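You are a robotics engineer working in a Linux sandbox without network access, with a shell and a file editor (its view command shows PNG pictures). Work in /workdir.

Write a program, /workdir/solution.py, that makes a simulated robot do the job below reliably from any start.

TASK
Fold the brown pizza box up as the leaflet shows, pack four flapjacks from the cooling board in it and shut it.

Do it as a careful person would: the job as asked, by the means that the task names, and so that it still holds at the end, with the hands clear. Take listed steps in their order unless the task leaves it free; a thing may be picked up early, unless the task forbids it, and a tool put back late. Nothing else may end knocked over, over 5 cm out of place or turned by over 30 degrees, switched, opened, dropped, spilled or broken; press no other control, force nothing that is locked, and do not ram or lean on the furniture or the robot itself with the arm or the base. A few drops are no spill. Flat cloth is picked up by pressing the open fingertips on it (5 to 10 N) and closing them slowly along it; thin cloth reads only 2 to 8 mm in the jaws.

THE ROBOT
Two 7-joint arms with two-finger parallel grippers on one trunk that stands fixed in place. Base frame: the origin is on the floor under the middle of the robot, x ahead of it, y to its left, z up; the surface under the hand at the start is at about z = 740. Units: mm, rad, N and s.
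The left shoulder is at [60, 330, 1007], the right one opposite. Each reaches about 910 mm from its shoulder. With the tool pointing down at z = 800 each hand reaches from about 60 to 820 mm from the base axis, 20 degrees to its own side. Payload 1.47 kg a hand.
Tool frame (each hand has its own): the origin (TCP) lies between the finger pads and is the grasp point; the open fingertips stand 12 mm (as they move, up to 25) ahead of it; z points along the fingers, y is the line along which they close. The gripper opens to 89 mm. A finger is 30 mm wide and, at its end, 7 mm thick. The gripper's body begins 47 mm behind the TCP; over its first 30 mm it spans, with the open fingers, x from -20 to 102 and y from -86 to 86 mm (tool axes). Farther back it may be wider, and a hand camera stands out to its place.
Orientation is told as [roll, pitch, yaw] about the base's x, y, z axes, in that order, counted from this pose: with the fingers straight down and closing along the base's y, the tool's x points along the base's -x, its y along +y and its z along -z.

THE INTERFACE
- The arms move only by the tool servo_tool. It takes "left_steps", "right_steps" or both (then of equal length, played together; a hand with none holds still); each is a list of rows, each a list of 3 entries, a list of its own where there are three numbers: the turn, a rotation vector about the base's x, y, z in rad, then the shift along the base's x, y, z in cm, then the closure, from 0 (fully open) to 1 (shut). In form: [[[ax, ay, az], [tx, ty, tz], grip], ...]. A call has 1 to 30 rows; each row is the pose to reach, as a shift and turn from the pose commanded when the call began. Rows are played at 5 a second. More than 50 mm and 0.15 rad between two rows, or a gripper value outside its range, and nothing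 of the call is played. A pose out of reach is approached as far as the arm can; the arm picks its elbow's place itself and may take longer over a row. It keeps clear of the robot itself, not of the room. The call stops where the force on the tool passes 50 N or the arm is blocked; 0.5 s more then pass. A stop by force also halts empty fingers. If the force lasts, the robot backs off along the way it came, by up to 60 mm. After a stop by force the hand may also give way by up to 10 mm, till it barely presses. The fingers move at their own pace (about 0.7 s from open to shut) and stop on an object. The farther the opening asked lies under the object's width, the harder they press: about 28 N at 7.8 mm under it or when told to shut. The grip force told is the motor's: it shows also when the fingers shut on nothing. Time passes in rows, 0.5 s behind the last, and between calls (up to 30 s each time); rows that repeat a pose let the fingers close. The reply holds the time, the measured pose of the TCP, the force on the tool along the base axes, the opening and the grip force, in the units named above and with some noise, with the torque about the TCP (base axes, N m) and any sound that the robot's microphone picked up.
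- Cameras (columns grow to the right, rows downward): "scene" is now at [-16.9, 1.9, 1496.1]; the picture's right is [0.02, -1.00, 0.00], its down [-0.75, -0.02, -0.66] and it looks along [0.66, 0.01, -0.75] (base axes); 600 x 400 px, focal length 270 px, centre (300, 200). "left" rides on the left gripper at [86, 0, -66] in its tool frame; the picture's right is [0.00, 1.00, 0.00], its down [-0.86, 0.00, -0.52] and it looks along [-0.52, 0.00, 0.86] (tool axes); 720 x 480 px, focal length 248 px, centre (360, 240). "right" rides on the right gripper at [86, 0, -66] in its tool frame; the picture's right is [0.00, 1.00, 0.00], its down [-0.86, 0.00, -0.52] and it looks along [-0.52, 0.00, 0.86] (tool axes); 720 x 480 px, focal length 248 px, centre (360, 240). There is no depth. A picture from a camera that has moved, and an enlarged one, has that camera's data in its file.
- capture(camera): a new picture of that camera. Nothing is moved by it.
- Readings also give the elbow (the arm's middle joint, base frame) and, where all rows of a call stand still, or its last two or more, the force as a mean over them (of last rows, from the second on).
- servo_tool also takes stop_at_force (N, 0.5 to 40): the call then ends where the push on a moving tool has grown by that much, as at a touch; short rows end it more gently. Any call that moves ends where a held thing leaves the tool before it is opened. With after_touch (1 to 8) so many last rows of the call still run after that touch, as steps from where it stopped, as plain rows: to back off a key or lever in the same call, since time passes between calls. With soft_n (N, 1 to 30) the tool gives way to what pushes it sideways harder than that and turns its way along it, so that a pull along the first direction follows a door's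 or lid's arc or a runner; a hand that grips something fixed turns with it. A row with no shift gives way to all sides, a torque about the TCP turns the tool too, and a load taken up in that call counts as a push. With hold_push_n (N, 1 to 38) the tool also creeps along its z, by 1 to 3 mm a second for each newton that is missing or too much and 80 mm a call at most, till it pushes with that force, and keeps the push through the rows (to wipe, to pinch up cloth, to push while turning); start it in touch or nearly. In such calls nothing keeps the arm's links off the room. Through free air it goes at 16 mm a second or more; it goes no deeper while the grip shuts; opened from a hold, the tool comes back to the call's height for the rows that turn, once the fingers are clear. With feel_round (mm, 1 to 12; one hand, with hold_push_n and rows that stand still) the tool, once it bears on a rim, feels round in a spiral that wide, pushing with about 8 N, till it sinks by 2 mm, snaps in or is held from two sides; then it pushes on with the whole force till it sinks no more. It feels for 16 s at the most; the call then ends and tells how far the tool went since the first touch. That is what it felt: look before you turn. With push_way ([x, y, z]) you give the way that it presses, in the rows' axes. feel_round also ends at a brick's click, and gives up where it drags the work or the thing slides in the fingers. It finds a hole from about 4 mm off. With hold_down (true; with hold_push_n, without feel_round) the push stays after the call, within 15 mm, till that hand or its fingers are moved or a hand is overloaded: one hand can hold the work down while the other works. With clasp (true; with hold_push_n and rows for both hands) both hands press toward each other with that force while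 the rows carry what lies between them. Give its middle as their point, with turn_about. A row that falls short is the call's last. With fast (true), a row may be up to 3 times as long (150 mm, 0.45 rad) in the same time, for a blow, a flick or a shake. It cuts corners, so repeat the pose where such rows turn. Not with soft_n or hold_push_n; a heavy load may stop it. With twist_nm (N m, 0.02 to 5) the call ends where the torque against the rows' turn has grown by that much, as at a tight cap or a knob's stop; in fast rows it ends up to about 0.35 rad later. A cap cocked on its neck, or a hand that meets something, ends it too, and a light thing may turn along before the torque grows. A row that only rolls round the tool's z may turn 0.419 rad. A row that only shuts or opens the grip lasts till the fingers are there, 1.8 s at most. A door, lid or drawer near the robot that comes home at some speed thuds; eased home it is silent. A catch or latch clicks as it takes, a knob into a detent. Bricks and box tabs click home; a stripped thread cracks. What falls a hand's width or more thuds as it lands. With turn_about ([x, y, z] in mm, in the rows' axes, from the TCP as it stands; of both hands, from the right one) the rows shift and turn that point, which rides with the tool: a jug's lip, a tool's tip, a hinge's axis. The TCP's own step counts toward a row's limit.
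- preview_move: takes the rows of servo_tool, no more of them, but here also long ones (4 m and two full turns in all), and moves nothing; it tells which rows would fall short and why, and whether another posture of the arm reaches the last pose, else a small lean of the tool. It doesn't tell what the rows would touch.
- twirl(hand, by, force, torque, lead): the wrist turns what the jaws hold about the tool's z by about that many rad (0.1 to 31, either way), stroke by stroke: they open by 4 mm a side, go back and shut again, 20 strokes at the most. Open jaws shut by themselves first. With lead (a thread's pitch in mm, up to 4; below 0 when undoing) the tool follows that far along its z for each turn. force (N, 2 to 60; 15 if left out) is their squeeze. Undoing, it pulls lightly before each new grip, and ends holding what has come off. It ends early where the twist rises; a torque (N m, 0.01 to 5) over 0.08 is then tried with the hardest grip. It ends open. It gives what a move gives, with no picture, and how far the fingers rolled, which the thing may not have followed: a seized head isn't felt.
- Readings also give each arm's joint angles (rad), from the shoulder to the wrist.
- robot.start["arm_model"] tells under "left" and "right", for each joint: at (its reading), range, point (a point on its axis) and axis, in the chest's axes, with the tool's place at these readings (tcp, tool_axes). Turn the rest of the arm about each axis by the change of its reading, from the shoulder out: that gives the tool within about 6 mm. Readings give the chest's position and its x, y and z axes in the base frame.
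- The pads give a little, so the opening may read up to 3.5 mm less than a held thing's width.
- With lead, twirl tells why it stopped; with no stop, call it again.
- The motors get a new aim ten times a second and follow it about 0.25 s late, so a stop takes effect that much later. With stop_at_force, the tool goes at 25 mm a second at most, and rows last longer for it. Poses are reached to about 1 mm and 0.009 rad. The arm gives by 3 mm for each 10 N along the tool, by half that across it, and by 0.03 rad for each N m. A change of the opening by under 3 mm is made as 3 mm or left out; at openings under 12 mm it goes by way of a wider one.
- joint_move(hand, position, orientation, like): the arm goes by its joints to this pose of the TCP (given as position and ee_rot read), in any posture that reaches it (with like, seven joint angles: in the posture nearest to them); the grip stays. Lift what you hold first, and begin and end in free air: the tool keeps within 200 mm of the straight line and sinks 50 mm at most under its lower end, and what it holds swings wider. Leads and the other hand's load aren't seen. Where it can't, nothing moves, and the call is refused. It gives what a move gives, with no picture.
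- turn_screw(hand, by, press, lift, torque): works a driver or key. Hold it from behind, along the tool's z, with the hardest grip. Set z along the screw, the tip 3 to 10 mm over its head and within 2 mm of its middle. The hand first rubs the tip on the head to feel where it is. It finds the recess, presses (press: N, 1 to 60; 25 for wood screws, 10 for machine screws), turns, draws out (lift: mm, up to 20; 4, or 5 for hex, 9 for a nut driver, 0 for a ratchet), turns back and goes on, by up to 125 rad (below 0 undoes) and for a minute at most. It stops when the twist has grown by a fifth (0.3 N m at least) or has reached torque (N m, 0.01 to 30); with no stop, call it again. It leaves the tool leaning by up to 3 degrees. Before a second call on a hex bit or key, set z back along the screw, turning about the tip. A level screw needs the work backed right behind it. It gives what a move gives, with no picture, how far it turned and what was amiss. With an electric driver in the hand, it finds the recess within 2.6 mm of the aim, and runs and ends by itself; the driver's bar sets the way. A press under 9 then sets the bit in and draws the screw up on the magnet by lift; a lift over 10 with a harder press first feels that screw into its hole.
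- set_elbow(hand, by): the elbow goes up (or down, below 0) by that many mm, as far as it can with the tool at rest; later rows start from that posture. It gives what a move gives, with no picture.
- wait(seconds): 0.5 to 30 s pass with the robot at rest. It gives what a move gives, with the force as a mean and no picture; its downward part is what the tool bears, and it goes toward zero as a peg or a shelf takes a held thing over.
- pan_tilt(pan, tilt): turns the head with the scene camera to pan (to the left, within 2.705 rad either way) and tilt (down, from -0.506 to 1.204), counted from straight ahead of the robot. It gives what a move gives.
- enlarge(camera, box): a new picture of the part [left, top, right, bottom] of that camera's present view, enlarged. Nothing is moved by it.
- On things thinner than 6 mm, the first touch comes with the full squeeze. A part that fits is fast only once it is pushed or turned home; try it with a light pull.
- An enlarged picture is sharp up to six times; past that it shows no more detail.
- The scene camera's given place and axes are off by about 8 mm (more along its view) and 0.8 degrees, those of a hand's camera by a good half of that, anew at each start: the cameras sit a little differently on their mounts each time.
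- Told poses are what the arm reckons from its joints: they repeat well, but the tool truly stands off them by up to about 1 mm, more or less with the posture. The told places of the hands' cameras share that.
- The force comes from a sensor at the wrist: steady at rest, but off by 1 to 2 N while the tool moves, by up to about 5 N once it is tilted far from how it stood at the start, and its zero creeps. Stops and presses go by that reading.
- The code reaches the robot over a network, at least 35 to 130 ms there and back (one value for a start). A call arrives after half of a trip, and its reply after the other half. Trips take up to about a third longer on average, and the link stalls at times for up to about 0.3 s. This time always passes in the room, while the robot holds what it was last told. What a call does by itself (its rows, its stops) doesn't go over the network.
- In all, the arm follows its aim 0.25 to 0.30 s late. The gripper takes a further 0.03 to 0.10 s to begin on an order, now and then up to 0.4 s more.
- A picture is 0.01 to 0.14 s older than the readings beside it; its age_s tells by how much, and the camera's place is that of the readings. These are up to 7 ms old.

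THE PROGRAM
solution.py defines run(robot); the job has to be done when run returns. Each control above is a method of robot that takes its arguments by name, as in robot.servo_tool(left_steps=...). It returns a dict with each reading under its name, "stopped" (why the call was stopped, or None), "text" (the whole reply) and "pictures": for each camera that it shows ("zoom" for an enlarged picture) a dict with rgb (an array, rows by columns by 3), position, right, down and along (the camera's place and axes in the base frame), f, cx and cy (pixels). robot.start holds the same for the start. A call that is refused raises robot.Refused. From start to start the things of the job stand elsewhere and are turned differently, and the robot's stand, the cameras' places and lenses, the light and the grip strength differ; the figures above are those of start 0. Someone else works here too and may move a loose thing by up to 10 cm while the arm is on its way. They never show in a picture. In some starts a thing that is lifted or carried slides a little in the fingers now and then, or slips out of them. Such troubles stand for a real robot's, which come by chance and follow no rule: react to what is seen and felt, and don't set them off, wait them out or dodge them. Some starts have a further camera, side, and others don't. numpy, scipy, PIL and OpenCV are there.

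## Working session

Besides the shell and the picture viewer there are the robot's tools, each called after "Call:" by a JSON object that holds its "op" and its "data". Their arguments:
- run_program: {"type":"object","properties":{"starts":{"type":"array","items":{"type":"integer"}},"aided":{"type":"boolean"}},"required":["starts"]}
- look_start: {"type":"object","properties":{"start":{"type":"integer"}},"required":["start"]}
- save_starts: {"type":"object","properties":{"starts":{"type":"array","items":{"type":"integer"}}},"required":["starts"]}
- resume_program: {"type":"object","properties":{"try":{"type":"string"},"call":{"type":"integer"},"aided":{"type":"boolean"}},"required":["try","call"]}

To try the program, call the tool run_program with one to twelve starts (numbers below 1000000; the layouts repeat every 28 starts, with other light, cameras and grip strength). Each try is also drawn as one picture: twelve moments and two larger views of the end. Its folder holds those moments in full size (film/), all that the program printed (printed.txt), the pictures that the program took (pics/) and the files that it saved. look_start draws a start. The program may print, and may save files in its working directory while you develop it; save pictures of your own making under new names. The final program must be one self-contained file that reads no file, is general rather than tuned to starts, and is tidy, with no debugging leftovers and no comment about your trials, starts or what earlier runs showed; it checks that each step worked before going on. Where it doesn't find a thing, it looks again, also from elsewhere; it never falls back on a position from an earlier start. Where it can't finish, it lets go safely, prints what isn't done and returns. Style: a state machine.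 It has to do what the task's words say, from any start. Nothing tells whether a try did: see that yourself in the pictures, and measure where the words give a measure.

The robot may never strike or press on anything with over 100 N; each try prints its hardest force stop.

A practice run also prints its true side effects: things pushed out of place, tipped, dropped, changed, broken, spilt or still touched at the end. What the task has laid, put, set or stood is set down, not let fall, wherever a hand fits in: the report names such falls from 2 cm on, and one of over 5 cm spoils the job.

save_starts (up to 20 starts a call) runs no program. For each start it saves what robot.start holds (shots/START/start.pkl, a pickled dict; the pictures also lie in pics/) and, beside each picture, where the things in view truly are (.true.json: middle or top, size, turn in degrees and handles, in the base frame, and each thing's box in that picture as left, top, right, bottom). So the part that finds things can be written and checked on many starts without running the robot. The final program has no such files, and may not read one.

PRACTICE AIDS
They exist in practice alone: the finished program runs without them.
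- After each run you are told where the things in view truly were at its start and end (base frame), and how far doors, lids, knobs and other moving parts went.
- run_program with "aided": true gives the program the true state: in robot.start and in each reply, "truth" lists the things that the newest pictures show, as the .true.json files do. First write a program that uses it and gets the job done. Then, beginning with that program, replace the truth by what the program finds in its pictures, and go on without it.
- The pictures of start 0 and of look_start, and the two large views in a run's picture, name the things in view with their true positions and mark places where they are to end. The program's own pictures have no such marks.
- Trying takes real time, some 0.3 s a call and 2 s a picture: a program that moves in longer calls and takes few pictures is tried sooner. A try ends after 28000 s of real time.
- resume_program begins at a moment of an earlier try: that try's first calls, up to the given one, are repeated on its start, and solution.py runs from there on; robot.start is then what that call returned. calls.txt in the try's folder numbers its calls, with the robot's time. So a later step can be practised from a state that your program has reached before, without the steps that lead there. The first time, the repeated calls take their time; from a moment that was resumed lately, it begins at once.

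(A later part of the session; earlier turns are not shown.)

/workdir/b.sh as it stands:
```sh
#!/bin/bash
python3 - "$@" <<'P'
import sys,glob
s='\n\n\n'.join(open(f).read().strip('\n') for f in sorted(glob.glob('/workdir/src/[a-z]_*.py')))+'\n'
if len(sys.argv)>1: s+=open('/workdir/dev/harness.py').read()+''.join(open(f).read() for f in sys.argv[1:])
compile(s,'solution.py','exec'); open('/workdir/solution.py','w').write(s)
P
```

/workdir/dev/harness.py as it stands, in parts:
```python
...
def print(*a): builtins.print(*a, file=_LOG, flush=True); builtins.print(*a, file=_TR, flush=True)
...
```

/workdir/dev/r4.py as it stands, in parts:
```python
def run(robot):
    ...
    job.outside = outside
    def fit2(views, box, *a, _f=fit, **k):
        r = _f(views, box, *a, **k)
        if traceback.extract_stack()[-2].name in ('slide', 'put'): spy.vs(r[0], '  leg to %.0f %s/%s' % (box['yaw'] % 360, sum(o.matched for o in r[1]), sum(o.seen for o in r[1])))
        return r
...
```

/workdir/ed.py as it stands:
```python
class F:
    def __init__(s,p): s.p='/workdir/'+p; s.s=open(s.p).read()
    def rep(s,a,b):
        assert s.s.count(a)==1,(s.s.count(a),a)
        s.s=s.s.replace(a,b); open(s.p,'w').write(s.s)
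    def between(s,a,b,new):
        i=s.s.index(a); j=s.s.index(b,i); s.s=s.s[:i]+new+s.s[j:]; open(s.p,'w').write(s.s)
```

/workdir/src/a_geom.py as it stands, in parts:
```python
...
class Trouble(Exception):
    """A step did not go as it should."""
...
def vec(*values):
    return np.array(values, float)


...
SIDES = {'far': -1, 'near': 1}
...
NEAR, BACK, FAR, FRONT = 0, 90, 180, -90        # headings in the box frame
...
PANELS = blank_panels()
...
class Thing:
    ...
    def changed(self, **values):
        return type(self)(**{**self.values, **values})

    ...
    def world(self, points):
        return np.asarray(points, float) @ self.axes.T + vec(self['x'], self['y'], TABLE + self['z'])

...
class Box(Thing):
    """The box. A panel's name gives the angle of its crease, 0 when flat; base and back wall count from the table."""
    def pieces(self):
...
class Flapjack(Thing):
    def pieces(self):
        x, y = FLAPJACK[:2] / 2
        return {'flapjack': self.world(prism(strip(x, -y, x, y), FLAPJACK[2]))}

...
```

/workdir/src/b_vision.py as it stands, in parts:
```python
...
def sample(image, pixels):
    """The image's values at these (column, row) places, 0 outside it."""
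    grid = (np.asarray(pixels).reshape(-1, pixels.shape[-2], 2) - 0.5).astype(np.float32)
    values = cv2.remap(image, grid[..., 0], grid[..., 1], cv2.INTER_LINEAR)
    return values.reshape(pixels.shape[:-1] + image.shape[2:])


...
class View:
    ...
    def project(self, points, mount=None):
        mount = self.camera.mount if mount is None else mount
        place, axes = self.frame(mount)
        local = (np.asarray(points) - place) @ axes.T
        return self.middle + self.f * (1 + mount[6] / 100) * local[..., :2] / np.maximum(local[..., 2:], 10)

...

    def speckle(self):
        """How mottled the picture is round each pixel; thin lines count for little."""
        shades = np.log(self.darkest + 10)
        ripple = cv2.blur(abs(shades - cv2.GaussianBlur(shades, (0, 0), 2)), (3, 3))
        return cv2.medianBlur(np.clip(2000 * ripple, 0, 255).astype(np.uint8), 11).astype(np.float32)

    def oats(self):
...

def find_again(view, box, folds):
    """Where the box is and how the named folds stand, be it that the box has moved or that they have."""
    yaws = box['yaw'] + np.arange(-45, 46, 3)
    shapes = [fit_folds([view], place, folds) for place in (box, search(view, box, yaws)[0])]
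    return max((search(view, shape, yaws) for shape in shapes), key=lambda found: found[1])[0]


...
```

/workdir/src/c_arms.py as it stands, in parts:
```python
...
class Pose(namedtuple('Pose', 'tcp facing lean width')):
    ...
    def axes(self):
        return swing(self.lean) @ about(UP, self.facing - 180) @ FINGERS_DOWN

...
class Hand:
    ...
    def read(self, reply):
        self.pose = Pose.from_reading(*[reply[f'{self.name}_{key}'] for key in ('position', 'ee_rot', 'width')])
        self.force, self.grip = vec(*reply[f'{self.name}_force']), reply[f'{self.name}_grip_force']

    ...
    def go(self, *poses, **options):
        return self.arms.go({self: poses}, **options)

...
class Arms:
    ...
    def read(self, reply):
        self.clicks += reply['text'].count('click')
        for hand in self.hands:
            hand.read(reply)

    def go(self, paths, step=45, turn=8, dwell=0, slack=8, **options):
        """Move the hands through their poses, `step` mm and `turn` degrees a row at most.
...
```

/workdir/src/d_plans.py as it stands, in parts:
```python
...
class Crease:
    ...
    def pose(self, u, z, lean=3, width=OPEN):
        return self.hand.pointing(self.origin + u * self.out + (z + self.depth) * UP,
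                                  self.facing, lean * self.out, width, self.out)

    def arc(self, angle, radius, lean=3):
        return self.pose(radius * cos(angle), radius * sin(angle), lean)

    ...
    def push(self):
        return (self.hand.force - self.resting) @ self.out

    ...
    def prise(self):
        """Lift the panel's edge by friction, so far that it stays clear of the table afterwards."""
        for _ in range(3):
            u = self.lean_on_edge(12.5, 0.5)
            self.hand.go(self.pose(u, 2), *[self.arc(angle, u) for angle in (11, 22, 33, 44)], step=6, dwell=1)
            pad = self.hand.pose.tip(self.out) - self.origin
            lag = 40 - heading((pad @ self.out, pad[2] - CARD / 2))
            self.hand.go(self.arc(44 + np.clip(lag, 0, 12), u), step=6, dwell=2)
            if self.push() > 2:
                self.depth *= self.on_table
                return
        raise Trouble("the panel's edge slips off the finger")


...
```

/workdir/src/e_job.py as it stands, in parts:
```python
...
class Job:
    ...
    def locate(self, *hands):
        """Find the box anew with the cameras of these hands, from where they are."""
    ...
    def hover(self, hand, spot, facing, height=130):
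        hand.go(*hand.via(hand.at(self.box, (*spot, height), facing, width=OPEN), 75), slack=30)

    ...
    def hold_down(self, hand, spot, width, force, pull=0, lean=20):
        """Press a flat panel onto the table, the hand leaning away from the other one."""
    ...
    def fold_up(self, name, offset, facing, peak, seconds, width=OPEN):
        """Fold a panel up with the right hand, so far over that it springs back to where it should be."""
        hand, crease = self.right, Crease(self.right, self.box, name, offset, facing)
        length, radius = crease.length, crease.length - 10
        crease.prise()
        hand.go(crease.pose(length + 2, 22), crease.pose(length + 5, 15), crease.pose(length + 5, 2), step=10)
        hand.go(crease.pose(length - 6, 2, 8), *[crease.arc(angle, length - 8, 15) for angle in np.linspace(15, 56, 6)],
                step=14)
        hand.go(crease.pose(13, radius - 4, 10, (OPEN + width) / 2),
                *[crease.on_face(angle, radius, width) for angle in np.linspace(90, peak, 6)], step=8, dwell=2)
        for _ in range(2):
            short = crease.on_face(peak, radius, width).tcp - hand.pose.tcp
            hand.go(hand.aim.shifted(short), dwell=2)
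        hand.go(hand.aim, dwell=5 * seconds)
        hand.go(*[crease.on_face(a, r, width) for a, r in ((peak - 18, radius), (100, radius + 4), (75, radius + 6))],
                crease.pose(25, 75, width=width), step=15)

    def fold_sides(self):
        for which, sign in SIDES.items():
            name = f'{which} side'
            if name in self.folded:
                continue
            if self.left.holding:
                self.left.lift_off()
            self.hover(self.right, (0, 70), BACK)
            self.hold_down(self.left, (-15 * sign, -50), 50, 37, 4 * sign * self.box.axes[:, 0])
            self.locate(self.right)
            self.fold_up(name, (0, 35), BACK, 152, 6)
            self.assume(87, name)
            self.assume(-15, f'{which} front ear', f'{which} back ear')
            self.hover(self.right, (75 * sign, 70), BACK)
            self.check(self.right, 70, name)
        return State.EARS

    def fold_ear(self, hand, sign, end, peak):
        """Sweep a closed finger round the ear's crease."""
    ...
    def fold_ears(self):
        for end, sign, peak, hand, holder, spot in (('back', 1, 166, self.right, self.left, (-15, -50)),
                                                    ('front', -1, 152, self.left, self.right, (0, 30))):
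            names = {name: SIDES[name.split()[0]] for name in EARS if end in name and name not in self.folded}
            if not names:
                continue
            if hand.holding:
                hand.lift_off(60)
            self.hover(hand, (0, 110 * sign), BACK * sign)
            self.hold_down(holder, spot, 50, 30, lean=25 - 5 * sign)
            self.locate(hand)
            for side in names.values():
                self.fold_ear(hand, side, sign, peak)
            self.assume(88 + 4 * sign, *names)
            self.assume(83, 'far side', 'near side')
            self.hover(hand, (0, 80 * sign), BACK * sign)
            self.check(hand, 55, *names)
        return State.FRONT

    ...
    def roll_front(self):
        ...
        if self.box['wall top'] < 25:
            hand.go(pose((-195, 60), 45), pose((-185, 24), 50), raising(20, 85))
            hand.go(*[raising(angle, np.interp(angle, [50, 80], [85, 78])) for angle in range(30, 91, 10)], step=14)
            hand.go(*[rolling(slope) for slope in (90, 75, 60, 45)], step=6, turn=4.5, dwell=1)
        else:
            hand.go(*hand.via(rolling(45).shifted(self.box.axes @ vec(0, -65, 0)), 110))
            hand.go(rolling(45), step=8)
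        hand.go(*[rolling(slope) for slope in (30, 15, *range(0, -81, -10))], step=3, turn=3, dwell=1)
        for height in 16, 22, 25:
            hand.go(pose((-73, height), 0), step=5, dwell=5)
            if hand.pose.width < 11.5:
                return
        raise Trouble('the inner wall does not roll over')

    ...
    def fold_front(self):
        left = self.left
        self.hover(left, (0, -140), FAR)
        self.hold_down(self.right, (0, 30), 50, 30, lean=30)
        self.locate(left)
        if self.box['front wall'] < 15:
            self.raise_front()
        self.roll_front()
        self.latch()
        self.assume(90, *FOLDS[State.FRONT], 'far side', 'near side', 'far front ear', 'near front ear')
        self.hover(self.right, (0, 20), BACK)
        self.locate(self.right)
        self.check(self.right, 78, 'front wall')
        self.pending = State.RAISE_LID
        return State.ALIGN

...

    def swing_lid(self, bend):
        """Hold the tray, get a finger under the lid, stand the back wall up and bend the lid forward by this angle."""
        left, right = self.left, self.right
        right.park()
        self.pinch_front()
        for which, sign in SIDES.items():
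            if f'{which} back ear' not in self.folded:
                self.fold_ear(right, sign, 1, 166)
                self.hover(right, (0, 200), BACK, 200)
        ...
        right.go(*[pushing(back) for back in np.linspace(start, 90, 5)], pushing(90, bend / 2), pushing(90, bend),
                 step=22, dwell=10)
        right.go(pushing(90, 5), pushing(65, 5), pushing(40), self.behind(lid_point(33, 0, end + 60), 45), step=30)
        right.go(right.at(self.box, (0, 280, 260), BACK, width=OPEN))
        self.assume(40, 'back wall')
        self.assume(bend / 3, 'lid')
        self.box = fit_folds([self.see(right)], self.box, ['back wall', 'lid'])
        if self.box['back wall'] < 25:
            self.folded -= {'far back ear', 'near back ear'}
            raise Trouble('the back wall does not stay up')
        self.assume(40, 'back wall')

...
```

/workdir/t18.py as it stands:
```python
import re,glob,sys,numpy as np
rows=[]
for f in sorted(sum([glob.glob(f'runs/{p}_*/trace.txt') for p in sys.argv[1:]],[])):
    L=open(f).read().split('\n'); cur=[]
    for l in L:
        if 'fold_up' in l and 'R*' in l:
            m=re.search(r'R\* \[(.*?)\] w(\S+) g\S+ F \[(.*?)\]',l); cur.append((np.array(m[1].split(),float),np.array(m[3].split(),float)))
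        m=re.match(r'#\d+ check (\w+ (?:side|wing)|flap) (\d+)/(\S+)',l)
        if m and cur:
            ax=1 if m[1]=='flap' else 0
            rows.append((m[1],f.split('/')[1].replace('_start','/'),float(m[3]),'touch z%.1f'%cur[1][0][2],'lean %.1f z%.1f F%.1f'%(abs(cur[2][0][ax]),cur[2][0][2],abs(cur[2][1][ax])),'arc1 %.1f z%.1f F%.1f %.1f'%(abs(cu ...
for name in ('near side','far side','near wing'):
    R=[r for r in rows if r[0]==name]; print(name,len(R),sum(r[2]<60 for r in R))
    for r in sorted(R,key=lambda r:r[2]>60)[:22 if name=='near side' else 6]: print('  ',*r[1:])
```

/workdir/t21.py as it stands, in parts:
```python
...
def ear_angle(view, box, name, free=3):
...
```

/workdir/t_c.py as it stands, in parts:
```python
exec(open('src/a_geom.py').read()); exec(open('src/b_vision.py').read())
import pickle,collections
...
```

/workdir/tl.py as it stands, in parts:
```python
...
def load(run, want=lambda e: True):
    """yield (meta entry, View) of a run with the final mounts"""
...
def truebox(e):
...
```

```bash
cd /workdir && awk '$1>=99 && $1<=137' runs/072_start1/trace.txt | sed -E 's/staged\///; s/fold_sides\///; s/ L  \[[^]]*\] w[0-9.]+ g[0-9]+ F/ LF/' | cut -c1-170; echo; awk '$1>=190 && $1<=204' runs/072_start1/trace.txt | sed -E 's/staged\///; s/fold_sides\///; s/ L  \[[^]]*\] w[0-9.]+ g[0-9]+ F/ LF/' | cut -c1-170; python3 t18.py 072 | head -30
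```

```text
  99 t=135 prise/lean_on_edge/feel_table LF [ 6.  -2.5 37.2] R* [-92.8  34.9   8.1] w88.9 g0 F [0.1 0.2 0.2]
  100 t=136 prise/lean_on_edge/feel_table LF [ 5.4 -1.8 36.8] R* [-92.8  36.2   2.1] w88.9 g0 F [ 0.4  0.1 -0.2]
  101 t=139 fold_up/prise/lean_on_edge LF [ 6.1 -2.1 37.1] R* [-81.8  37.1   6.5] w89.1 g0 F [-11.5   0.7  -0.8]
  102 t=141 fold_up/prise LF [ 6.3 -2.2 36.8] R* [-70.6  36.7  32.1] w89.1 g0 F [-9.5  1.3  2.5]
  103 t=142 fold_up/prise LF [ 6.2 -2.2 36.7] R* [-70.5  36.8  32.2] w89.1 g0 F [-9.3  1.5  2.5]
  104 t=144 fold_up LF [ 6.1 -2.  36.7] R* [-90.1  34.3   3.7] w88.9 g0 F [ 0.1 -0.1  0. ]
  105 t=146 fold_up LF [ 6.  -1.9 36.3] R* [-62.   34.   43.9] w88.9 g0 F [-3.9 -1.1 -1.7]
  106 t=150 fold_up LF [ 5.7 -2.  36.5] R* [-7.  33.6 28.6] w88.9 g1 F [-2.4 -0.3  6.6]
  107 t=152 fold_up LF [ 6.2 -2.  36.1] R* [-5.7 33.6 25.2] w89.1 g1 F [-3.8 -1.5  9.6]
  108 t=153 fold_up LF [ 5.6 -1.9 36.3] R* [-4.5 33.7 24. ] w89.1 g1 F [-4.2 -2.6 11.2]
  109 t=160 fold_up LF [ 5.8 -1.9 36.1] R* [-3.6 33.6 22.9] w89.1 g0 F [-3.5 -2.6 10. ]
  110 t=160 fold_up LF [ 5.8 -1.9 36.4] R* [-3.6 33.6 22.9] w89.1 g1 F [-3.6 -2.6 10. ]
  111 t=163 fold_up LF [ 6.1 -2.  36.3] R* [-61.9  34.1  76.8] w88.9 g0 F [0.1 0.  0. ]
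  112 t=165 hover LF [ 6.1 -1.8 36.2] R* [-75.5  68.7 129.1] w88.9 g0 F [-0.1 -0.1  0. ]
  114 t=167 lift_off L* [ 18.3 -61.   23.4] w56.3 g0 F [-0.1 -0.1  0. ] R  [-76.1  68.7 128.6] w88.9 g0 F [0.2 0.  0. ]
  115 t=169 hover LF [ 0.1 -0.3  0.1] R* [ -0.7  69.3 129.8] w88.9 g0 F [ 0.4  0.  -0.1]
  116 t=171 hold_down L* [-15.4 -49.8  74.7] w50.4 g0 F [ 0.2 -0.5  0. ] R  [ -0.6  69.  129.8] w88.9 g0 F [-0.1 -0.2 -0.1]
  119 t=173 hold_down L* [-15.  -49.5  11.3] w50.4 g0 F [ 0.  -0.3  0.2] R  [ -4.8  78.  129.9] w88.9 g0 F [-0.2 -0.3 -0.2]
  120 t=174 hold_down/hold/press L* [-17.3 -48.6   7.9] w54.8 g11 F [ 7.7 -9.9 34.4] R  [ -4.2  77.6 130.6] w88.9 g0 F [-0.3 -0.  -0.1]
  121 t=176 hold_down/hold/press L* [-14.8 -48.7   8. ] w55.2 g12 F [ 2.8 -2.5 36.1] R  [ -4.3  77.6 130.5] w88.9 g0 F [-0.2 -0.1 -0.2]
  123 t=178 prise/lean_on_edge/feel_table LF [ 3.6 -2.3 37. ] R* [93.4 33.3  8.6] w88.9 g0 F [ 0.4 -0.3  0. ]
  124 t=180 prise/lean_on_edge/feel_table LF [ 3.1 -2.5 36.6] R* [93.5 33.3  0.2] w88.9 g0 F [ 1.2 -0.3  1.3]
  125 t=182 fold_up/prise/lean_on_edge LF [ 2.5 -2.4 35.4] R* [82.8 34.   0.4] w89.1 g0 F [11.5  2.9  0.9]
  126 t=184 fold_up/prise LF [-0.  -1.2 35.3] R* [71.7 34.7 24.3] w89.1 g1 F [16.1  6.   3.9]
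  127 t=186 fold_up/prise LF [-0.4 -1.1 35.1] R* [67.5 34.6 29.1] w89.1 g1 F [16.4  5.6  7.3]
  128 t=188 fold_up LF [ 0.2 -1.6 35.6] R* [91.1 34.2  4.8] w88.9 g0 F [ 0.  -0.2  0. ]
  129 t=190 fold_up LF [ 0.2 -1.2 35.5] R* [61.3 34.4 44.7] w88.9 g0 F [ 0.4 -0.2  0.3]
  130 t=194 fold_up LF [-0.2 -1.7 35.6] R* [ 3.5 34.2 22.5] w88.9 g0 F [ 0.4 -0.2  0. ]
  131 t=196 fold_up LF [ 0.3 -1.6 35.6] R* [ 3.6 35.  23.5] w88.9 g0 F [0.2 0.  0.1]
  132 t=197 fold_up LF [ 0.3 -1.4 35.5] R* [ 4.  34.9 22.9] w88.9 g0 F [ 0.3 -0.2  0. ]
  133 t=203 fold_up LF [ 0.3 -1.4 35.4] R* [ 4. 35. 23.] w88.9 g0 F [ 0.3 -0.2  0. ]
  134 t=204 fold_up LF [ 0.2 -1.1 35.6] R* [ 4. 35. 23.] w88.9 g0 F [ 0.2 -0.3  0. ]
  135 t=207 fold_up LF [ 0.4 -1.3 35.6] R* [62.8 34.3 76.7] w88.9 g0 F [ 0.5 -0.2 -0.4]
  136 t=208 hover LF [ 0.6 -1.5 35.7] R* [ 74.4  69.2 130. ] w88.9 g0 F [ 0.5  0.1 -0.3]

  191 t=277 hold_down L* [-15.6 -50.3  10.4] w49.5 g0 F [-0.  -0.4 -0.1] R  [ -0.1  70.7 130.2] w88.9 g0 F [ 0.4 -0.4 -0.4]
  192 t=279 hold_down/hold/press L* [-18.  -49.6   7.5] w54.3 g12 F [  8.7 -11.5  35.9] R  [  0.3  70.6 130.5] w88.9 g0 F [ 0.4 -0.5 -0.5]
  193 t=281 hold_down/hold/press L* [-15.2 -49.6   7.7] w54.3 g13 F [ 0.2  0.1 35.5] R  [  0.2  70.8 130.4] w88.9 g0 F [ 0.4 -0.4 -0.4]
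  195 t=284 prise/lean_on_edge/feel_table LF [ 0.2 -0.3 35.7] R* [94.  35.6  9.1] w88.9 g0 F [ 0.4 -0.3 -0.2]
  196 t=285 prise/lean_on_edge/feel_table LF [ 0.3 -0.3 35.6] R* [93.8 35.1 -0.2] w88.9 g0 F [-0.2 -0.6  1.3]
  197 t=288 fold_up/prise/lean_on_edge LF [-0.1  0.5 35.1] R* [81.4 35.6  0.7] w89.1 g1 F [10.6  2.6  1.5]
  198 t=290 fold_up/prise LF [ 0.   0.3 35. ] R* [66.2 35.4 23.6] w88.9 g1 F [ 5.1  0.1 -0.7]
  199 t=292 fold_up/prise LF [ 0.1 -0.  35.2] R* [63.6 35.6 26.3] w88.9 g1 F [ 3.5 -0.7 -2.7]
  200 t=293 fold_up LF [ 0.2 -0.1 35. ] R* [90.4 35.1  4.6] w88.9 g0 F [-0.  -0.3 -0.2]
  201 t=295 fold_up LF [-0.3  0.2 35.5] R* [62.2 36.  44.5] w88.9 g1 F [ 3.7  0.1 -2.4] limr7:0.09
  202 t=299 fold_up LF [-0.4  0.6 35.1] R* [ 5.9 34.7 27.8] w89.1 g1 F [6.7 1.3 6.5]
  203 t=300 fold_up LF [-0.8  0.3 35. ] R* [ 3.9 34.7 25. ] w89.1 g2 F [ 7.7  2.5 10.3]
  204 t=302 fold_up LF [-0.8  0.6 34.9] R* [ 2.8 34.8 23.9] w89.1 g1 F [ 7.1  2.4 11.2]
near side 13 1
   072/1 16.7 touch z24.3 lean 67.5 z29.1 F16.4 arc1 91.1 z4.8 F0.0 0.0 down 61.3 z44.7 arc2 F0.4 0.0
   072/1 89.2 touch z23.6 lean 63.6 z26.3 F3.5 arc1 90.4 z4.6 F0.0 -0.2 down 62.2 z44.5 arc2 F6.7 6.5
   072/14 86.5 touch z26.4 lean 69.3 z30.2 F15.3 arc1 91.2 z3.6 F0.1 0.2 down 64.6 z44.2 arc2 F4.6 7.7
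   072/18 85.3 touch z24.8 lean 67.5 z29.2 F13.0 arc1 90.3 z4.6 F0.2 0.4 down 63.7 z45.2 arc2 F2.9 8.0
   072/27 85.9 touch z25.9 lean 68.7 z30.6 F15.5 arc1 89.9 z4.2 F0.3 -0.2 down 64.2 z44.4 arc2 F3.0 8.6
   072/3 87.9 touch z25.7 lean 66.5 z30.1 F10.4 arc1 90.3 z2.5 F0.1 0.0 down 62.8 z42.8 arc2 F5.2 8.9
   072/32 86.3 touch z26.8 lean 69.4 z29.5 F16.1 arc1 91.2 z4.0 F0.1 -0.1 down 65.2 z44.5 arc2 F3.3 8.1
   072/38 85.1 touch z25.2 lean 67.7 z30.2 F13.8 arc1 90.3 z3.3 F0.1 0.3 down 66.3 z43.5 arc2 F3.1 8.4
   072/43 86.9 touch z27.6 lean 70.3 z30.3 F15.5 arc1 90.2 z4.4 F0.3 0.1 down 63.1 z44.2 arc2 F3.5 8.7
   072/44 86.6 touch z23.9 lean 66.4 z29.3 F12.5 arc1 91.1 z1.3 F0.4 0.1 down 65.2 z42.2 arc2 F3.7 8.0
   072/48 88.3 touch z24.8 lean 67.6 z30.6 F15.8 arc1 90.2 z2.0 F0.4 0.3 down 63.4 z42.5 arc2 F4.8 10.1
   072/54 85.6 touch z26.7 lean 68.5 z29.9 F13.6 arc1 90.1 z4.2 F0.1 0.1 down 64.9 z44.7 arc2 F3.4 8.0
   072/7 86.9 touch z27.3 lean 69.3 z30.1 F15.8 arc1 90.2 z3.6 F0.4 0.0 down 63.7 z44.3 arc2 F4.4 7.9
far side 12 0
   072/1 86.8 touch z32.1 lean 70.5 z32.2 F9.3 arc1 90.1 z3.7 F0.1 0.0 down 62.0 z43.9 arc2 F2.4 6.6
   072/14 86.8 touch z31.6 lean 70.7 z31.7 F9.5 arc1 90.9 z2.5 F0.1 0.1 down 62.9 z42.6 arc2 F2.7 7.7
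   072/18 86.3 touch z31.6 lean 70.7 z31.8 F9.8 arc1 91.5 z4.2 F0.1 -0.3 down 62.2 z44.1 arc2 F2.6 6.5
   072/27 86.2 touch z31.7 lean 70.6 z31.8 F10.2 arc1 90.1 z4.1 F0.1 0.2 down 62.3 z43.7 arc2 F3.1 7.4
   072/3 86.7 touch z31.7 lean 70.4 z31.7 F9.9 arc1 89.7 z4.3 F0.1 0.0 down 61.0 z44.3 arc2 F2.8 7.1
   072/32 86.4 touch z32.5 lean 69.9 z32.6 F9.6 arc1 90.5 z4.9 F0.3 0.2 down 62.3 z45.0 arc2 F2.4 7.0
near wing 12 0
   072/1 98.8 touch z20.7 lean 58.3 z27.4 F14.2 arc1 77.3 z2.1 F0.8 -0.9 down 53.4 z34.7 arc2 F2.6 2.4
   072/14 95.7 touch z22.0 lean 59.9 z26.8 F17.5 arc1 77.0 z3.6 F0.0 0.6 down 53.3 z37.0 arc2 F1.6 3.7
   072/18 99.9 touch z20.8 lean 56.6 z26.9 F10.9 arc1 77.2 z2.0 F0.1 0.2 down 53.3 z34.4 arc2 F3.6 3.0
   072/27 96.8 touch z22.6 lean 60.7 z27.4 F16.4 arc1 77.1 z4.4 F0.1 -0.4 down 54.4 z36.1 arc2 F1.2 3.0
   072/3 99.5 touch z21.6 lean 55.7 z26.4 F8.1 arc1 77.1 z1.7 F0.0 -0.4 down 52.8 z35.2 arc2 F2.7 2.9
   072/32 96.9 touch z23.0 lean 60.5 z27.4 F16.1 arc1 78.0 z4.1 F0.2 -0.4 down 54.4 z36.6 arc2 F0.6 3.4
```

```bash
cd /workdir && cat > t22.py <<'P'
exec(open('tl.py').read())
import collections
out=collections.defaultdict(list)
for r in sorted(glob.glob('runs/07[012]_*')+glob.glob('runs/07[4-9]_*')):
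    try: M=json.load(open(r+'/meta.json'))
    except Exception: continue
    seen=collections.Counter()
    for a,b in zip(M,M[1:]):
        if b['where'][-2]=='check' and a['truth'] and b['state'] in('fold_sides','fold_lid_flaps') :
            A,B=truebox(a),truebox(b)
            if A is None or B is None: continue
            name=[k for k in ('flap','near wing','far wing','near side','far side') if b['box'].get(k,0)>60 and a['box'].get(k,0)<60]
            if not name: continue
            name=name[0]; P=PANELS[name]; off={'side':(0,35),'wing':(0,222),'flap':(-25,0)}[name.split()[-1]]
            p=vec(*(P.crease[:2]+off),0); est=Box(**a['box'])
            err=(A.world(p)-est.world(p))@(est.axes@P.out); sh=(B.world(p)-est.world(p))@(est.axes@P.out)
            out[name].append('%.0f>%.0f%s'%(err,sh,'' if B[name]>55 else '!!'))
for k,v in out.items(): print(k,*v)
P
python3 t22.py
```

```text
Traceback (most recent call last):
  File "/workdir/t22.py", line 9, in <module>
    if b['where'][-2]=='check' and a['truth'] and b['state'] in('fold_sides','fold_lid_flaps') :
       ~~~~~~~~~~^^^^
IndexError: list index out of range
```

```bash
cd /workdir && sed -i "s/b\['where'\]\[-2\]=='check'/'check' in b['where']/" t22.py && python3 t22.py
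```

```text
far side 2>0 1>-2 -0>-2 1>-1 0>-1 1>-1 1>-1 2>-0 0>-2 0>-2 1>-1 0>-2 1>-1 1>-1 0>-1 0>-2 2>-0 0>-2 1>-1 0>-2 0>-2 -0>-1 2>-1 -0>-2 1>-1 1>-1 1>-1 0>-2 -1>-3 1>-1 2>-0 1>-1 2>-1 1>-1 2>-0 0>-2
near side -3>-8 -1>-6 -2>-6 -1>-5 -1>-5 -2>-7 -2>-6 -2>-8!! -2>-4 -0>-7!! -1>-2 0>-7 -2>-5 -1>-6 -1>-8!! -1>-4 -1>-5 -1>-6 -1>-5 -2>-6 -1>-6!! -1>-3 -1>-5 -1>-5 0>-4 -0>-4 -2>-9!! -2>-3 -0>-3 -1>-8!! -1>-2 -1>-6 -1>-8 -0>-6 -0>-6 -1>-7 -2>-8 -0>-4 -2>-9 -2>-7 -2>-7 -0>-6
far wing -0>-1 -0>-1 1>0 -0>-1 0>-0 1>-0 0>0 1>0 -1>-1 -2>-2 1>-0 1>-0 0>-0 -0>-1 1>0 -0>-1 -0>-1 -1>-1 -1>-1 -0>-1 1>0 -1>-1 -0>-2 0>-0 -0>-1 -0>-1 -1>-1 -1>-2 0>-0 0>-1 1>-0 -3>-3 1>0 -1>-1
near wing -1>-3 -1>-2 -2>-5 -1>-2 -2>-3 -1>-3 -2>-4 -1>-3 -0>-1 -0>-3 -1>-2 -1>-2 -2>-2 -0>-2 -2>-3 -1>-4 -0>-1 -2>-3 -0>-1 -1>-1 -2>-2 -1>-2 -2>-2 -1>-2 -0>-2 -0>-1 -0>-2 -0>-1 -1>-1 -1>-1 -1>-2 1>-0 -2>-3 -0>-1
flap 5>5 4>4 3>3!! 3>4 6>6 6>6 8>8 7>7 4>4 3>3 5>6 7>7 5>6 5>6 5>6 6>6 6>6 5>5 4>4 6>7 6>6 7>7 4>4 4>4 5>5 5>5 5>6 3>3 5>5 7>8 7>7 6>6 7>8 6>6 3>3
```

```bash
cd /workdir && cp -r src src_bak6 && python3 - <<'P'
exec(open('/workdir/ed.py').read())
F('src/b_vision.py').rep('''    def speckle(self):
        """How mottled the picture is round each pixel; thin lines count for little."""
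        shades = np.log(self.darkest + 10)
        ripple = cv2.blur(abs(shades - cv2.GaussianBlur(shades, (0, 0), 2)), (3, 3))
        return cv2.medianBlur(np.clip(2000 * ripple, 0, 255).astype(np.uint8), 11).astype(np.float32)
''','''    def ripple(self):
        """The contrast of fine detail round each pixel."""
        shades = np.log(self.darkest + 10)
        return cv2.blur(abs(shades - cv2.GaussianBlur(shades, (0, 0), 2)), (3, 3))

    def speckle(self):
        """How mottled the picture is round each pixel; thin lines count for little."""
        return cv2.medianBlur(np.clip(2000 * self.ripple(), 0, 255).astype(np.uint8), 11).astype(np.float32)
''')
F('src/b_vision.py').rep('''def find_again(view, box, folds):''','''def ear_angle(view, box, name):
    """The angle of an ear that stands over other card, told by the flutes that show along its upper edge."""
    def contrast(angle):
        corners = box.changed(**{name: angle}).pieces()[name].reshape(2, -1, 3).mean(0)
        rim = np.vstack([np.linspace(corners[1], corners[2], 15)[2:], np.linspace(corners[2], corners[3], 8)[1:]])
        return sample(ripple, view.project(rim)).mean()

    ripple = view.ripple()
    return max(range(56, 121, 2), key=contrast)


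def find_again(view, box, folds):''')
F('src/d_plans.py').rep('''            self.hand.go(self.pose(u, 2), *[self.arc(angle, u) for angle in (11, 22, 33, 44)], step=6, dwell=1)
''','''            self.hand.go(self.pose(u, 2), self.arc(11, u), self.arc(22, u), step=6, dwell=1)
            u += np.clip((self.push() - 10) / 1.3, 0, 4)
            self.hand.go(self.arc(33, u), self.arc(44, u), step=6, dwell=1)
''')
f=F('src/e_job.py')
f.rep('''        hand.go(crease.pose(length - 6, 2, 8), *[crease.arc(angle, length - 8, 15) for angle in np.linspace(15, 56, 6)],
                step=14)
''','''        hand.go(crease.pose(length - 6, 2, 8), dwell=1)
        hand.go(*[crease.arc(angle, length - 8, 15) for angle in np.linspace(15, 56, 6)], step=14)
''')
F('src/e_job.py').rep("""self.left, self.right, (0, 30))):""","""self.left, self.right, (0, 16))):""")
F('src/e_job.py').rep("""self.hold_down(self.right, (0, 30), 50, 30, lean=30)""","""self.hold_down(self.right, (0, 16), 50, 30, lean=30)""")
F('src/e_job.py').rep('''        for which, sign in SIDES.items():
            if f'{which} back ear' not in self.folded:
                self.fold_ear(right, sign, 1, 166)
                self.hover(right, (0, 200), BACK, 200)
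                self.folded.add(f'{which} back ear')
''','''        self.tuck_back_ears()
''')
F('src/e_job.py').rep('''            self.folded -= {'far back ear', 'near back ear'}
''','')
F('src/e_job.py').rep('''    def swing_lid(self, bend):''','''    def tuck_back_ears(self):
        """See to it that no ear stands out over the back wall, where it would keep the wall down."""
        for peak in 156, 162, 166:
            self.hover(self.right, (0, 90), BACK)
            view, = self.locate(self.right)
            out = [sign for which, sign in SIDES.items() if ear_angle(view, self.box, f'{which} back ear') < 88]
            if not out:
                return
            for sign in out:
                self.fold_ear(self.right, sign, 1, peak)
        raise Trouble('a back ear stands out over the back wall')

    def swing_lid(self, bend):''')
P
grep -n "def swing_lid" -A22 src/e_job.py; cat mock.py | head -70
```

```text
439:    def swing_lid(self, bend):
440-        """Hold the tray, get a finger under the lid, stand the back wall up and bend the lid forward by this angle."""
441-        left, right = self.left, self.right
442-        right.park()
443-        self.pinch_front()
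444-        self.tuck_back_ears()
445-        end = 143 if self.box['flap'] > 30 else 183
446-        slope = self.box['back wall']
447-        reach = lid_point(slope, 0, end)[0]
448-        self.arms.go({left: [self.on_front_wall(self.box, tilt=12 if slope < 10 else 0)],
449-                      right: [self.behind((reach + 70, 150), 30), self.behind((reach + 45, 40))]}, turn=6)
450-        height = max(14, lid_point(slope - 10, 0, end)[1] - 10)
451-        right.go(self.behind((reach + 35, height)), self.behind((reach - 24, height)), step=20)
452-
453-        def pushing(back, lid=0):
454-            return self.behind(lid_point(back, lid, np.interp(back, [20, 80], [end - 23, 122]), 8))
455-
456-        start = max(20, slope)
457-        self.arms.go({left: [self.on_front_wall(self.box)], right: [pushing(start)]}, step=10, turn=3)
458-        right.go(*[pushing(back) for back in np.linspace(start, 90, 5)], pushing(90, bend / 2), pushing(90, bend),
459-                 step=22, dwell=10)
460-        right.go(pushing(90, 5), pushing(65, 5), pushing(40), self.behind(lid_point(33, 0, end + 60), 45), step=30)
461-        right.go(right.at(self.box, (0, 280, 260), BACK, width=OPEN))
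import subprocess,sys,pickle,json,traceback
subprocess.run(['./b.sh']); exec(open('solution.py').read())
np.set_printoptions(precision=1, suppress=True, linewidth=200)
class Mock:
    class Refused(Exception): pass
    def __init__(s,start):
        s.start=start; s.t=0; s.P={h:[vec(*start[h+'_position']),FINGERS_DOWN.copy(),88.8] for h in ('left','right')}; s.F={'left':0,'right':0}; s.gap=(1e9,)
    def reply(s,stopped=None):
        r=dict(stopped=stopped,text='click click')
        for h,(p,R,w) in s.P.items():
            r.update({h+'_position':p,h+'_ee_rot':Rotation.from_matrix(R@FINGERS_DOWN).as_euler('xyz'),h+'_width':max(w,9) if h=='left' and any(x.name in('pinch_front','roll_front') for x in traceback.extract_stack()) else w,h+'_force':[0,0,s.F[h]],h+'_grip_force':5})
        return r
    def servo_tool(s,**k):
        tr={}
        for h in s.P:
            rows=k.get(h+'_steps')
            if not rows: continue
            assert len(rows)<=30; p,R,w=s.P[h]; a=np.zeros(3);b=np.eye(3); tr[h]=[]
            for rv,t,g in rows:
                assert np.linalg.norm(vec(*t)*10-a)<50 and np.linalg.norm(to_rotvec(from_rotvec(rv)@b.T))<0.15,(rv,t)
                a,b=vec(*t)*10,from_rotvec(rv); tr[h].append((p+a,b@R,88.8*(1-g)))
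                q=Pose.from_reading(p+a,Rotation.from_matrix(b@R@FINGERS_DOWN).as_euler('xyz'),88.8*(1-g)); o=getattr(job.arms,h).overstretch(q)
                if o>3 or abs(q.facing)>131 or q.tip()[2]<733: print('  pose',h,'over %.0f facing %.0f z %.0f'%(o,q.facing,q.tip()[2]),where())
            s.P[h]=list(tr[h][-1]); s.F[h]=k.get('hold_push_n',0); n=len(rows)
        def pts(p,R,w): return np.array([(0,y*w/2,20) for y in(-1,1)]+[(x,y*(48+38*w/88.8),-60) for x in(-15,15) for y in(-1,0,1)]+[(x,y,z) for x in(-45,45) for y in(-40,40) for z in(-110,-160,-210,-260)]+[(102,y,-70) for y in(-40,40)])@R.T+p
        for i in range(n):
            A,B=[pts(*(tr[h][i] if h in tr else s.P[h])) for h in s.P]; d=np.linalg.norm(A[:,None]-B,axis=2).min()
            if d<45: print('  close %.0f'%d,where()); break
        s.t+=n*0.2+0.7
        if 'stop_at_force' in k and 'take:' in where(): s.P['left'][0]=s.P['left'][0]+UP*14
        return s.reply('changed by' if 'stop_at_force' in k else None)
    def wait(s,seconds): s.t+=seconds; return s.reply()
    def pan_tilt(s,**k): return s.reply()
    def joint_move(s,hand,position,orientation,like): s.P[hand][:2]=vec(*position),Rotation.from_euler('xyz',orientation).as_matrix()@FINGERS_DOWN; return s.reply()
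Crease.push=lambda s:12
def where(): return '/'.join('%s:%d'%(x.name,x.lineno) for x in traceback.extract_stack() if x.name not in('where','go','play','servo_tool','run','<module>'))[-90:]
for st in map(int,sys.argv[1:]):
    d=pickle.load(open(f'shots/{st}/start.pkl','rb')); T=json.load(open(f'shots/{st}/pics/000_scene.true.json'))['things']
    m=Mock(d); job=Job(m); t=[x for x in T if x['name']=='brown pizza box'][0]
    J=[Flapjack(x=x['centre'][0],y=x['centre'][1],yaw=x['yaw'],z=10) for x in T if x['name']=='flapjack']; IN=[]
    def survey():
        [h.take_posture() for h in job.arms.hands]; job.box=Box(x=t['centre'][0],y=t['centre'][1],yaw=t['yaw']); job.room=Room(View(job.head,d['pictures']['scene']),job.box); job.pending=State.SIDES; return State.ALIGN
    job.survey=survey; job.see=lambda h:None; job.locate=lambda *h,**k:[None for _ in h]; fit_folds=lambda v,b,*a,**k:b; job.review=lambda:None
    job.overview=lambda:None; fit=lambda v,b,*a,**k:(b,[]); job.close_up=lambda *a:None
    find_flapjacks=lambda v,z:list(J); agree=lambda o:True
    covered_floor=lambda v,b:np.array([(p[0]+u,p[1]+w) for p,s in IN for u in range(-int(s/2)+1,int(s/2),2) for w in range(-int(47-s/2)+1,int(47-s/2),2)]).reshape(-1,2)
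    def put(g,spot,_f=job.put):
        r=_f(g,spot); J.remove(min(J,key=g.jack.distance)); IN.append((spot,g.span)); print('  put',spot,g.span,g.lean,round(g.facing)); return r
    job.put=put
    def rec(): raise SystemExit
    job.recover=rec
    try: job.run()
    except SystemExit: pass
    print(st,'t=%.0f'%m.t,job.box['x'],job.box['y'])
```

```bash
cd /workdir && python3 - <<'P'
exec(open('/workdir/ed.py').read())
F('src/e_job.py').rep('''        self.tuck_back_ears()
        end = 143 if self.box['flap'] > 30 else 183
        slope = self.box['back wall']
''','''        end = 143 if self.box['flap'] > 30 else 183
        slope = self.box['back wall']
        if slope < 15:
            self.tuck_back_ears()
''')
F('src/e_job.py').rep('''            if not out:
                return
            for sign in out:''','''            if not out:
                return self.hover(self.right, (0, 200), BACK, 200)
            for sign in out:''')
P
sed -i 's/find_flapjacks=lambda v,z:list(J);/find_flapjacks=lambda v,z:list(J); EA=iter([80,80]+[92]*99); ear_angle=lambda *a:next(EA);/' mock.py
python3 mock.py 0 17 7 2>&1 | grep -v "put \[" | sort | uniq -c | sort -rn | cut -c1-150 | head -30; git -C /workdir status >/dev/null 2>&1; cp -r src /tmp/src_new; cp src_bak6/*.py src/; echo OLD; python3 mock.py 0 17 7 2>&1 | grep "close" | sort | uniq -c | sort -rn | cut -c1-150 | head; cp /tmp/src_new/*.py src/; rm -r /tmp/src_new
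```

```text
     12   close 41 fold_lid_flaps:1450/fold_up:1234
     12   close 41 fold_lid_flaps:1450/fold_up:1233
     12   close 39 raise_lid:1423/swing_lid:1397/tuck_back_ears:1386/fold_ear:1263
      6   close 45 fold_sides:1248/fold_up:1226
      6   close 44 fold_sides:1248/fold_up:1225/prise:887
      6   close 43 fold_sides:1248/fold_up:1225/prise:890
      6   close 42 fold_lid_flaps:1450/fold_up:1228
      6   close 41 fold_lid_flaps:1450/fold_up:1235
      6   close 41 fold_lid_flaps:1450/fold_up:1225/prise:884/lean_on_edge:876
      6   close 40 fold_lid_flaps:1450/fold_up:1225/prise:884/lean_on_edge:874/feel_table:866
      6   close 38 fold_lid_flaps:1450/fold_up:1227
      6   close 37 fold_lid_flaps:1450/fold_up:1225/prise:885
      6   close 36 fold_lid_flaps:1450/fold_up:1225/prise:884/lean_on_edge:874/feel_table:865
      6   close 30 fold_lid_flaps:1450/fold_up:1225/prise:887
      6   close 29 fold_lid_flaps:1450/fold_up:1229
      6   close 29 fold_lid_flaps:1450/fold_up:1226
      6   close 29 fold_lid_flaps:1450/fold_up:1225/prise:890
      6   close 28 fold_lid_flaps:1456/fold_up:1233
      5   pose right over -98 facing -64 z 729 align:1137/slide:1196
      5   pose right over -156 facing -87 z 731 align:1137/slide:1196
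      5   pose right over -102 facing -87 z 731 align:1137/slide:1196
      5   pose left over -172 facing 90 z 731 align:1137/slide:1196
      5   pose left over -131 facing 69 z 729 align:1137/slide:1196
      4   pose right over -68 facing -68 z 733 align:1137/slide:1196
      4   pose right over -53 facing -70 z 729 align:1137/slide:1196
      4   pose right over -349 facing -113 z 733 align:1137/slide:1196
      4   pose right over -326 facing -128 z 733 align:1137/slide:1196
      4   pose right over -271 facing -128 z 733 align:1137/slide:1196
      4   pose right over -239 facing -119 z 733 align:1137/slide:1196
      4   pose left over -46 facing 52 z 733 align:1137/slide:1196
OLD
     12   close 41 fold_lid_flaps:1426/fold_up:1218
     12   close 41 fold_lid_flaps:1426/fold_up:1217
      6   close 44 fold_sides:1232/fold_up:1210
      6   close 44 fold_sides:1232/fold_up:1209/prise:871
      6   close 43 fold_sides:1232/fold_up:1209/prise:874
      6   close 41 fold_lid_flaps:1426/fold_up:1219
      6   close 41 fold_lid_flaps:1426/fold_up:1209/prise:870/lean_on_edge:862
      6   close 40 fold_lid_flaps:1426/fold_up:1209/prise:870/lean_on_edge:860/feel_table:852
      6   close 38 fold_lid_flaps:1426/fold_up:1211
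      6   close 37 fold_lid_flaps:1426/fold_up:1209/prise:871
```

```bash
cd /workdir && for r in runs/07[12]_*; do echo $(basename $r | cut -c3-) $(grep "roll_front L" $r/trace.txt | sed -n '3,8p' | sed -E 's/.* L\* \[ *([^]]*)\] w([0-9.]+) g([0-9]+) F \[ *([^]]*)\] R.*/\1 w\2 F \4/' | awk '{printf "| %s %s %s F%s,%s ",$2,$3,$4,$7,$8}') $(grep -c "roll_front stopped" $r/trace.txt) $(grep "check .* side" $r/log.txt | tail -2 | sed 's/.*\///'); done | cut -c1-190
```

```text
1_start10 | -71.4 55.8 w44.9 F-3.3,3.7 | -68.2 18.3 w21.8 F0.4,4.8 | -73.3 18.6 w9.4 F-2.3,7.1 0 3.7 87.3
1_start11 | -71.8 56.6 w45.5 F-4.8,3. | -66.8 19.8 w22.5 F-0.2,6. | -70. 20.3 w14.5 F1.2,5.8 | -72.3 20.6 w9.5 F2.,-2.9 0 86.8 86.9
1_start13 | -71.7 54.6 w44.9 F-3.4,1.9 | -61.5 26.1 w36.3 F0.2,2.3 | -70.1 15.7 w19.1 F0.9,3.3 | -73.2 15.6 w9.2 F1.3,1.8 1 86.9 87.1
1_start14 0 86.6 86.8
1_start15 | -71.3 55.9 w45.1 F-3.9,2.9 | -63.7 22.9 w31.2 F1.,2.5 | -69.9 17. w18.7 F-2.3,4.4 | -72.9 15.3 w9.2 F0.5,-0.3 1 86.4 86.0
1_start16 | -73.3 55.3 w45.2 F-3.7,3.7 | -67.4 19.6 w22.3 F2.,5.6 | -70.5 19.9 w14.8 F3.7,7.8 | -72.9 20.2 w9.2 F3.5,-0.6 0 11.3 89.0
1_start20 | -71.6 56.6 w44.8 F-3.5,3.1 | -67.9 20.7 w22.0 F-3.2,7.5 | -71. 21.2 w15.6 F-1.1,7.7 | -71.5 21.2 w14.4 F3.4,-2. | -73.6 21.9 w9.6 F1.9,-5.8 0 86.7 88.4
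1_start21 | -72.4 56.3 w45.6 F-3.6,3.3 | -66.2 20.1 w22.4 F2.1,6.6 | -69.4 20.6 w14.4 F0.8,7.3 | -71.5 20.8 w9.6 F2.7,-2.6 0 86.7 88.2
1_start23 | -72.4 56. w45.4 F-3.4,3.5 | -67.3 19. w21.6 F1.1,5.3 | -70.4 19.4 w14.0 F1.9,5.5 | -72.8 19.9 w9.4 F3.2,-2.1 0 86.1 86.5
1_start25 | -71.7 56.4 w44.8 F-2.3,3.6 | -67. 26.6 w20.3 F-2.,16.7 | -71.5 19.2 w9.1 F0.7,5.7 0 86.6 87.3
1_start4 | -71.7 55.7 w45.5 F-2.6,3.3 | -67.2 17.5 w21.2 F2.9,3.8 | -71.6 17.8 w9.6 F0.1,4.9 0 12.3 88.6
1_start9 | -71.6 56. w45.2 F-3.8,3.7 | -66.5 19.9 w22.6 F-0.,7.1 | -69.5 20.2 w15.6 F0.5,6.8 | -71. 20.6 w12.5 F3.9,-3.7 | -72.4 20.7 w9.8 F3.8,-6.2 0 86.4 90.1
2_start1 | -71.7 56.5 w45.1 F-4.1,2.4 | -67. 19.5 w22.4 F2.1,4.2 | -69.7 20. w14.3 F2.4,5. | -71.9 20.2 w9.2 F3.6,-3.3 0 16.7 89.2
2_start14 | -70.9 55.5 w44.9 F-4.2,4. | -70. 16.7 w18.4 F-0.8,4.1 | -72.3 15.3 w9.2 F0.6,0.6 0 86.8 86.5
2_start18 | -70.8 56. w45.2 F-3.5,3.5 | -68.2 17.1 w18.4 F0.1,3.9 | -70.7 16.4 w9.2 F2.6,1.3 0 86.3 85.3
2_start27 | -72.4 55.1 w45.1 F-3.4,2.5 | -67. 17.9 w22.7 F2.9,4.5 | -72.3 17.9 w9.3 F-0.4,7.7 0 86.2 85.9
2_start3 | -71.8 55.8 w45.6 F-3.3,3.1 | -61. 27.1 w36.8 F0.6,1.9 | -68. 17.9 w22.8 F3.7,3.8 | -73.2 18.2 w9.2 F0.6,4.7 1 86.7 87.9
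2_start32 | -72.1 56.3 w45.1 F-4.4,2.4 | -71. 17.4 w19.5 F-2.9,5. | -74. 17. w9.2 F-2.9,1.9 0 86.4 86.3
2_start38 | -72. 55.8 w45.1 F-4.5,3.1 | -63.9 21.2 w30.5 F1.,3.5 | -70.1 17. w18.5 F-0.9,4. | -72.7 15.7 w9.2 F1.5,0.7 1 86.0 85.1
2_start43 | -71.9 56.4 w45.3 F-3.6,4.1 | -66.6 20.1 w22.1 F1.,6.5 | -68.3 19.5 w17.9 F4.6,3.6 | -72.1 20.6 w9.2 F2.6,-1. 0 86.7 86.9
2_start44 | -72.5 55.3 w45.2 F-3.8,4.9 | -66.4 19.2 w22.0 F2.1,5.5 | -69.3 19.6 w14.8 F3.2,5.4 | -70.6 19.8 w12.4 F4.8,-3.2 | -72.3 19.9 w9.2 F4.6,-6.7 0 86.8 86.6
2_start48 | -72.4 56.8 w45.6 F-2.8,4. | -65.4 21.6 w22.0 F2.6,7. | -68. 22. w17.2 F3.9,7.8 | -68.4 22. w16.4 F8.1,-1.5 | -69.5 22.5 w14.4 F6.9,-4.2 | -135.6 55.4 w45.6 F-0.,0.3 0 86.9 88.3
2_start54 | -71.9 56.5 w45.5 F-3.8,2.7 | -68.7 16.7 w19.2 F0.4,3.5 | -71.4 16.4 w9.1 F0.6,2.6 | -71.4 16.4 w9.1 F2.,2. 1 86.9 85.6
2_start7 | -71.4 55.9 w45.2 F-4.4,3.3 | -62.4 27. w37.2 F0.1,3.2 | -66.9 19.8 w21.9 F0.3,5.8 | -69.9 20.4 w14.8 F1.5,5.3 | -72. 20.9 w9.2 F2.8,-1.3 1 87.0 86.9
```

```bash
cd /workdir && python3 - <<'P'
exec(open('/workdir/ed.py').read())
F('src/e_job.py').rep("for height in 16, 22, 25:","for height in 16, 22, 25, 28:")
s=open('dev/harness.py').read()
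if 'ear_angle' not in s:
    s=s.replace("    def fit2(","""    def ear2(view, box, name, _f=ear_angle):
        r = _f(view, box, name); print(f'  #{spy.n} rim {name} {r}/%s' % spy.fresh.get(name, {}).get('now')); return r
    globals()['ear_angle'] = ear2
    def fit2(""")
    open('dev/harness.py','w').write(s)
P
./b.sh dev/r4.py
```

```text
(no output)
```

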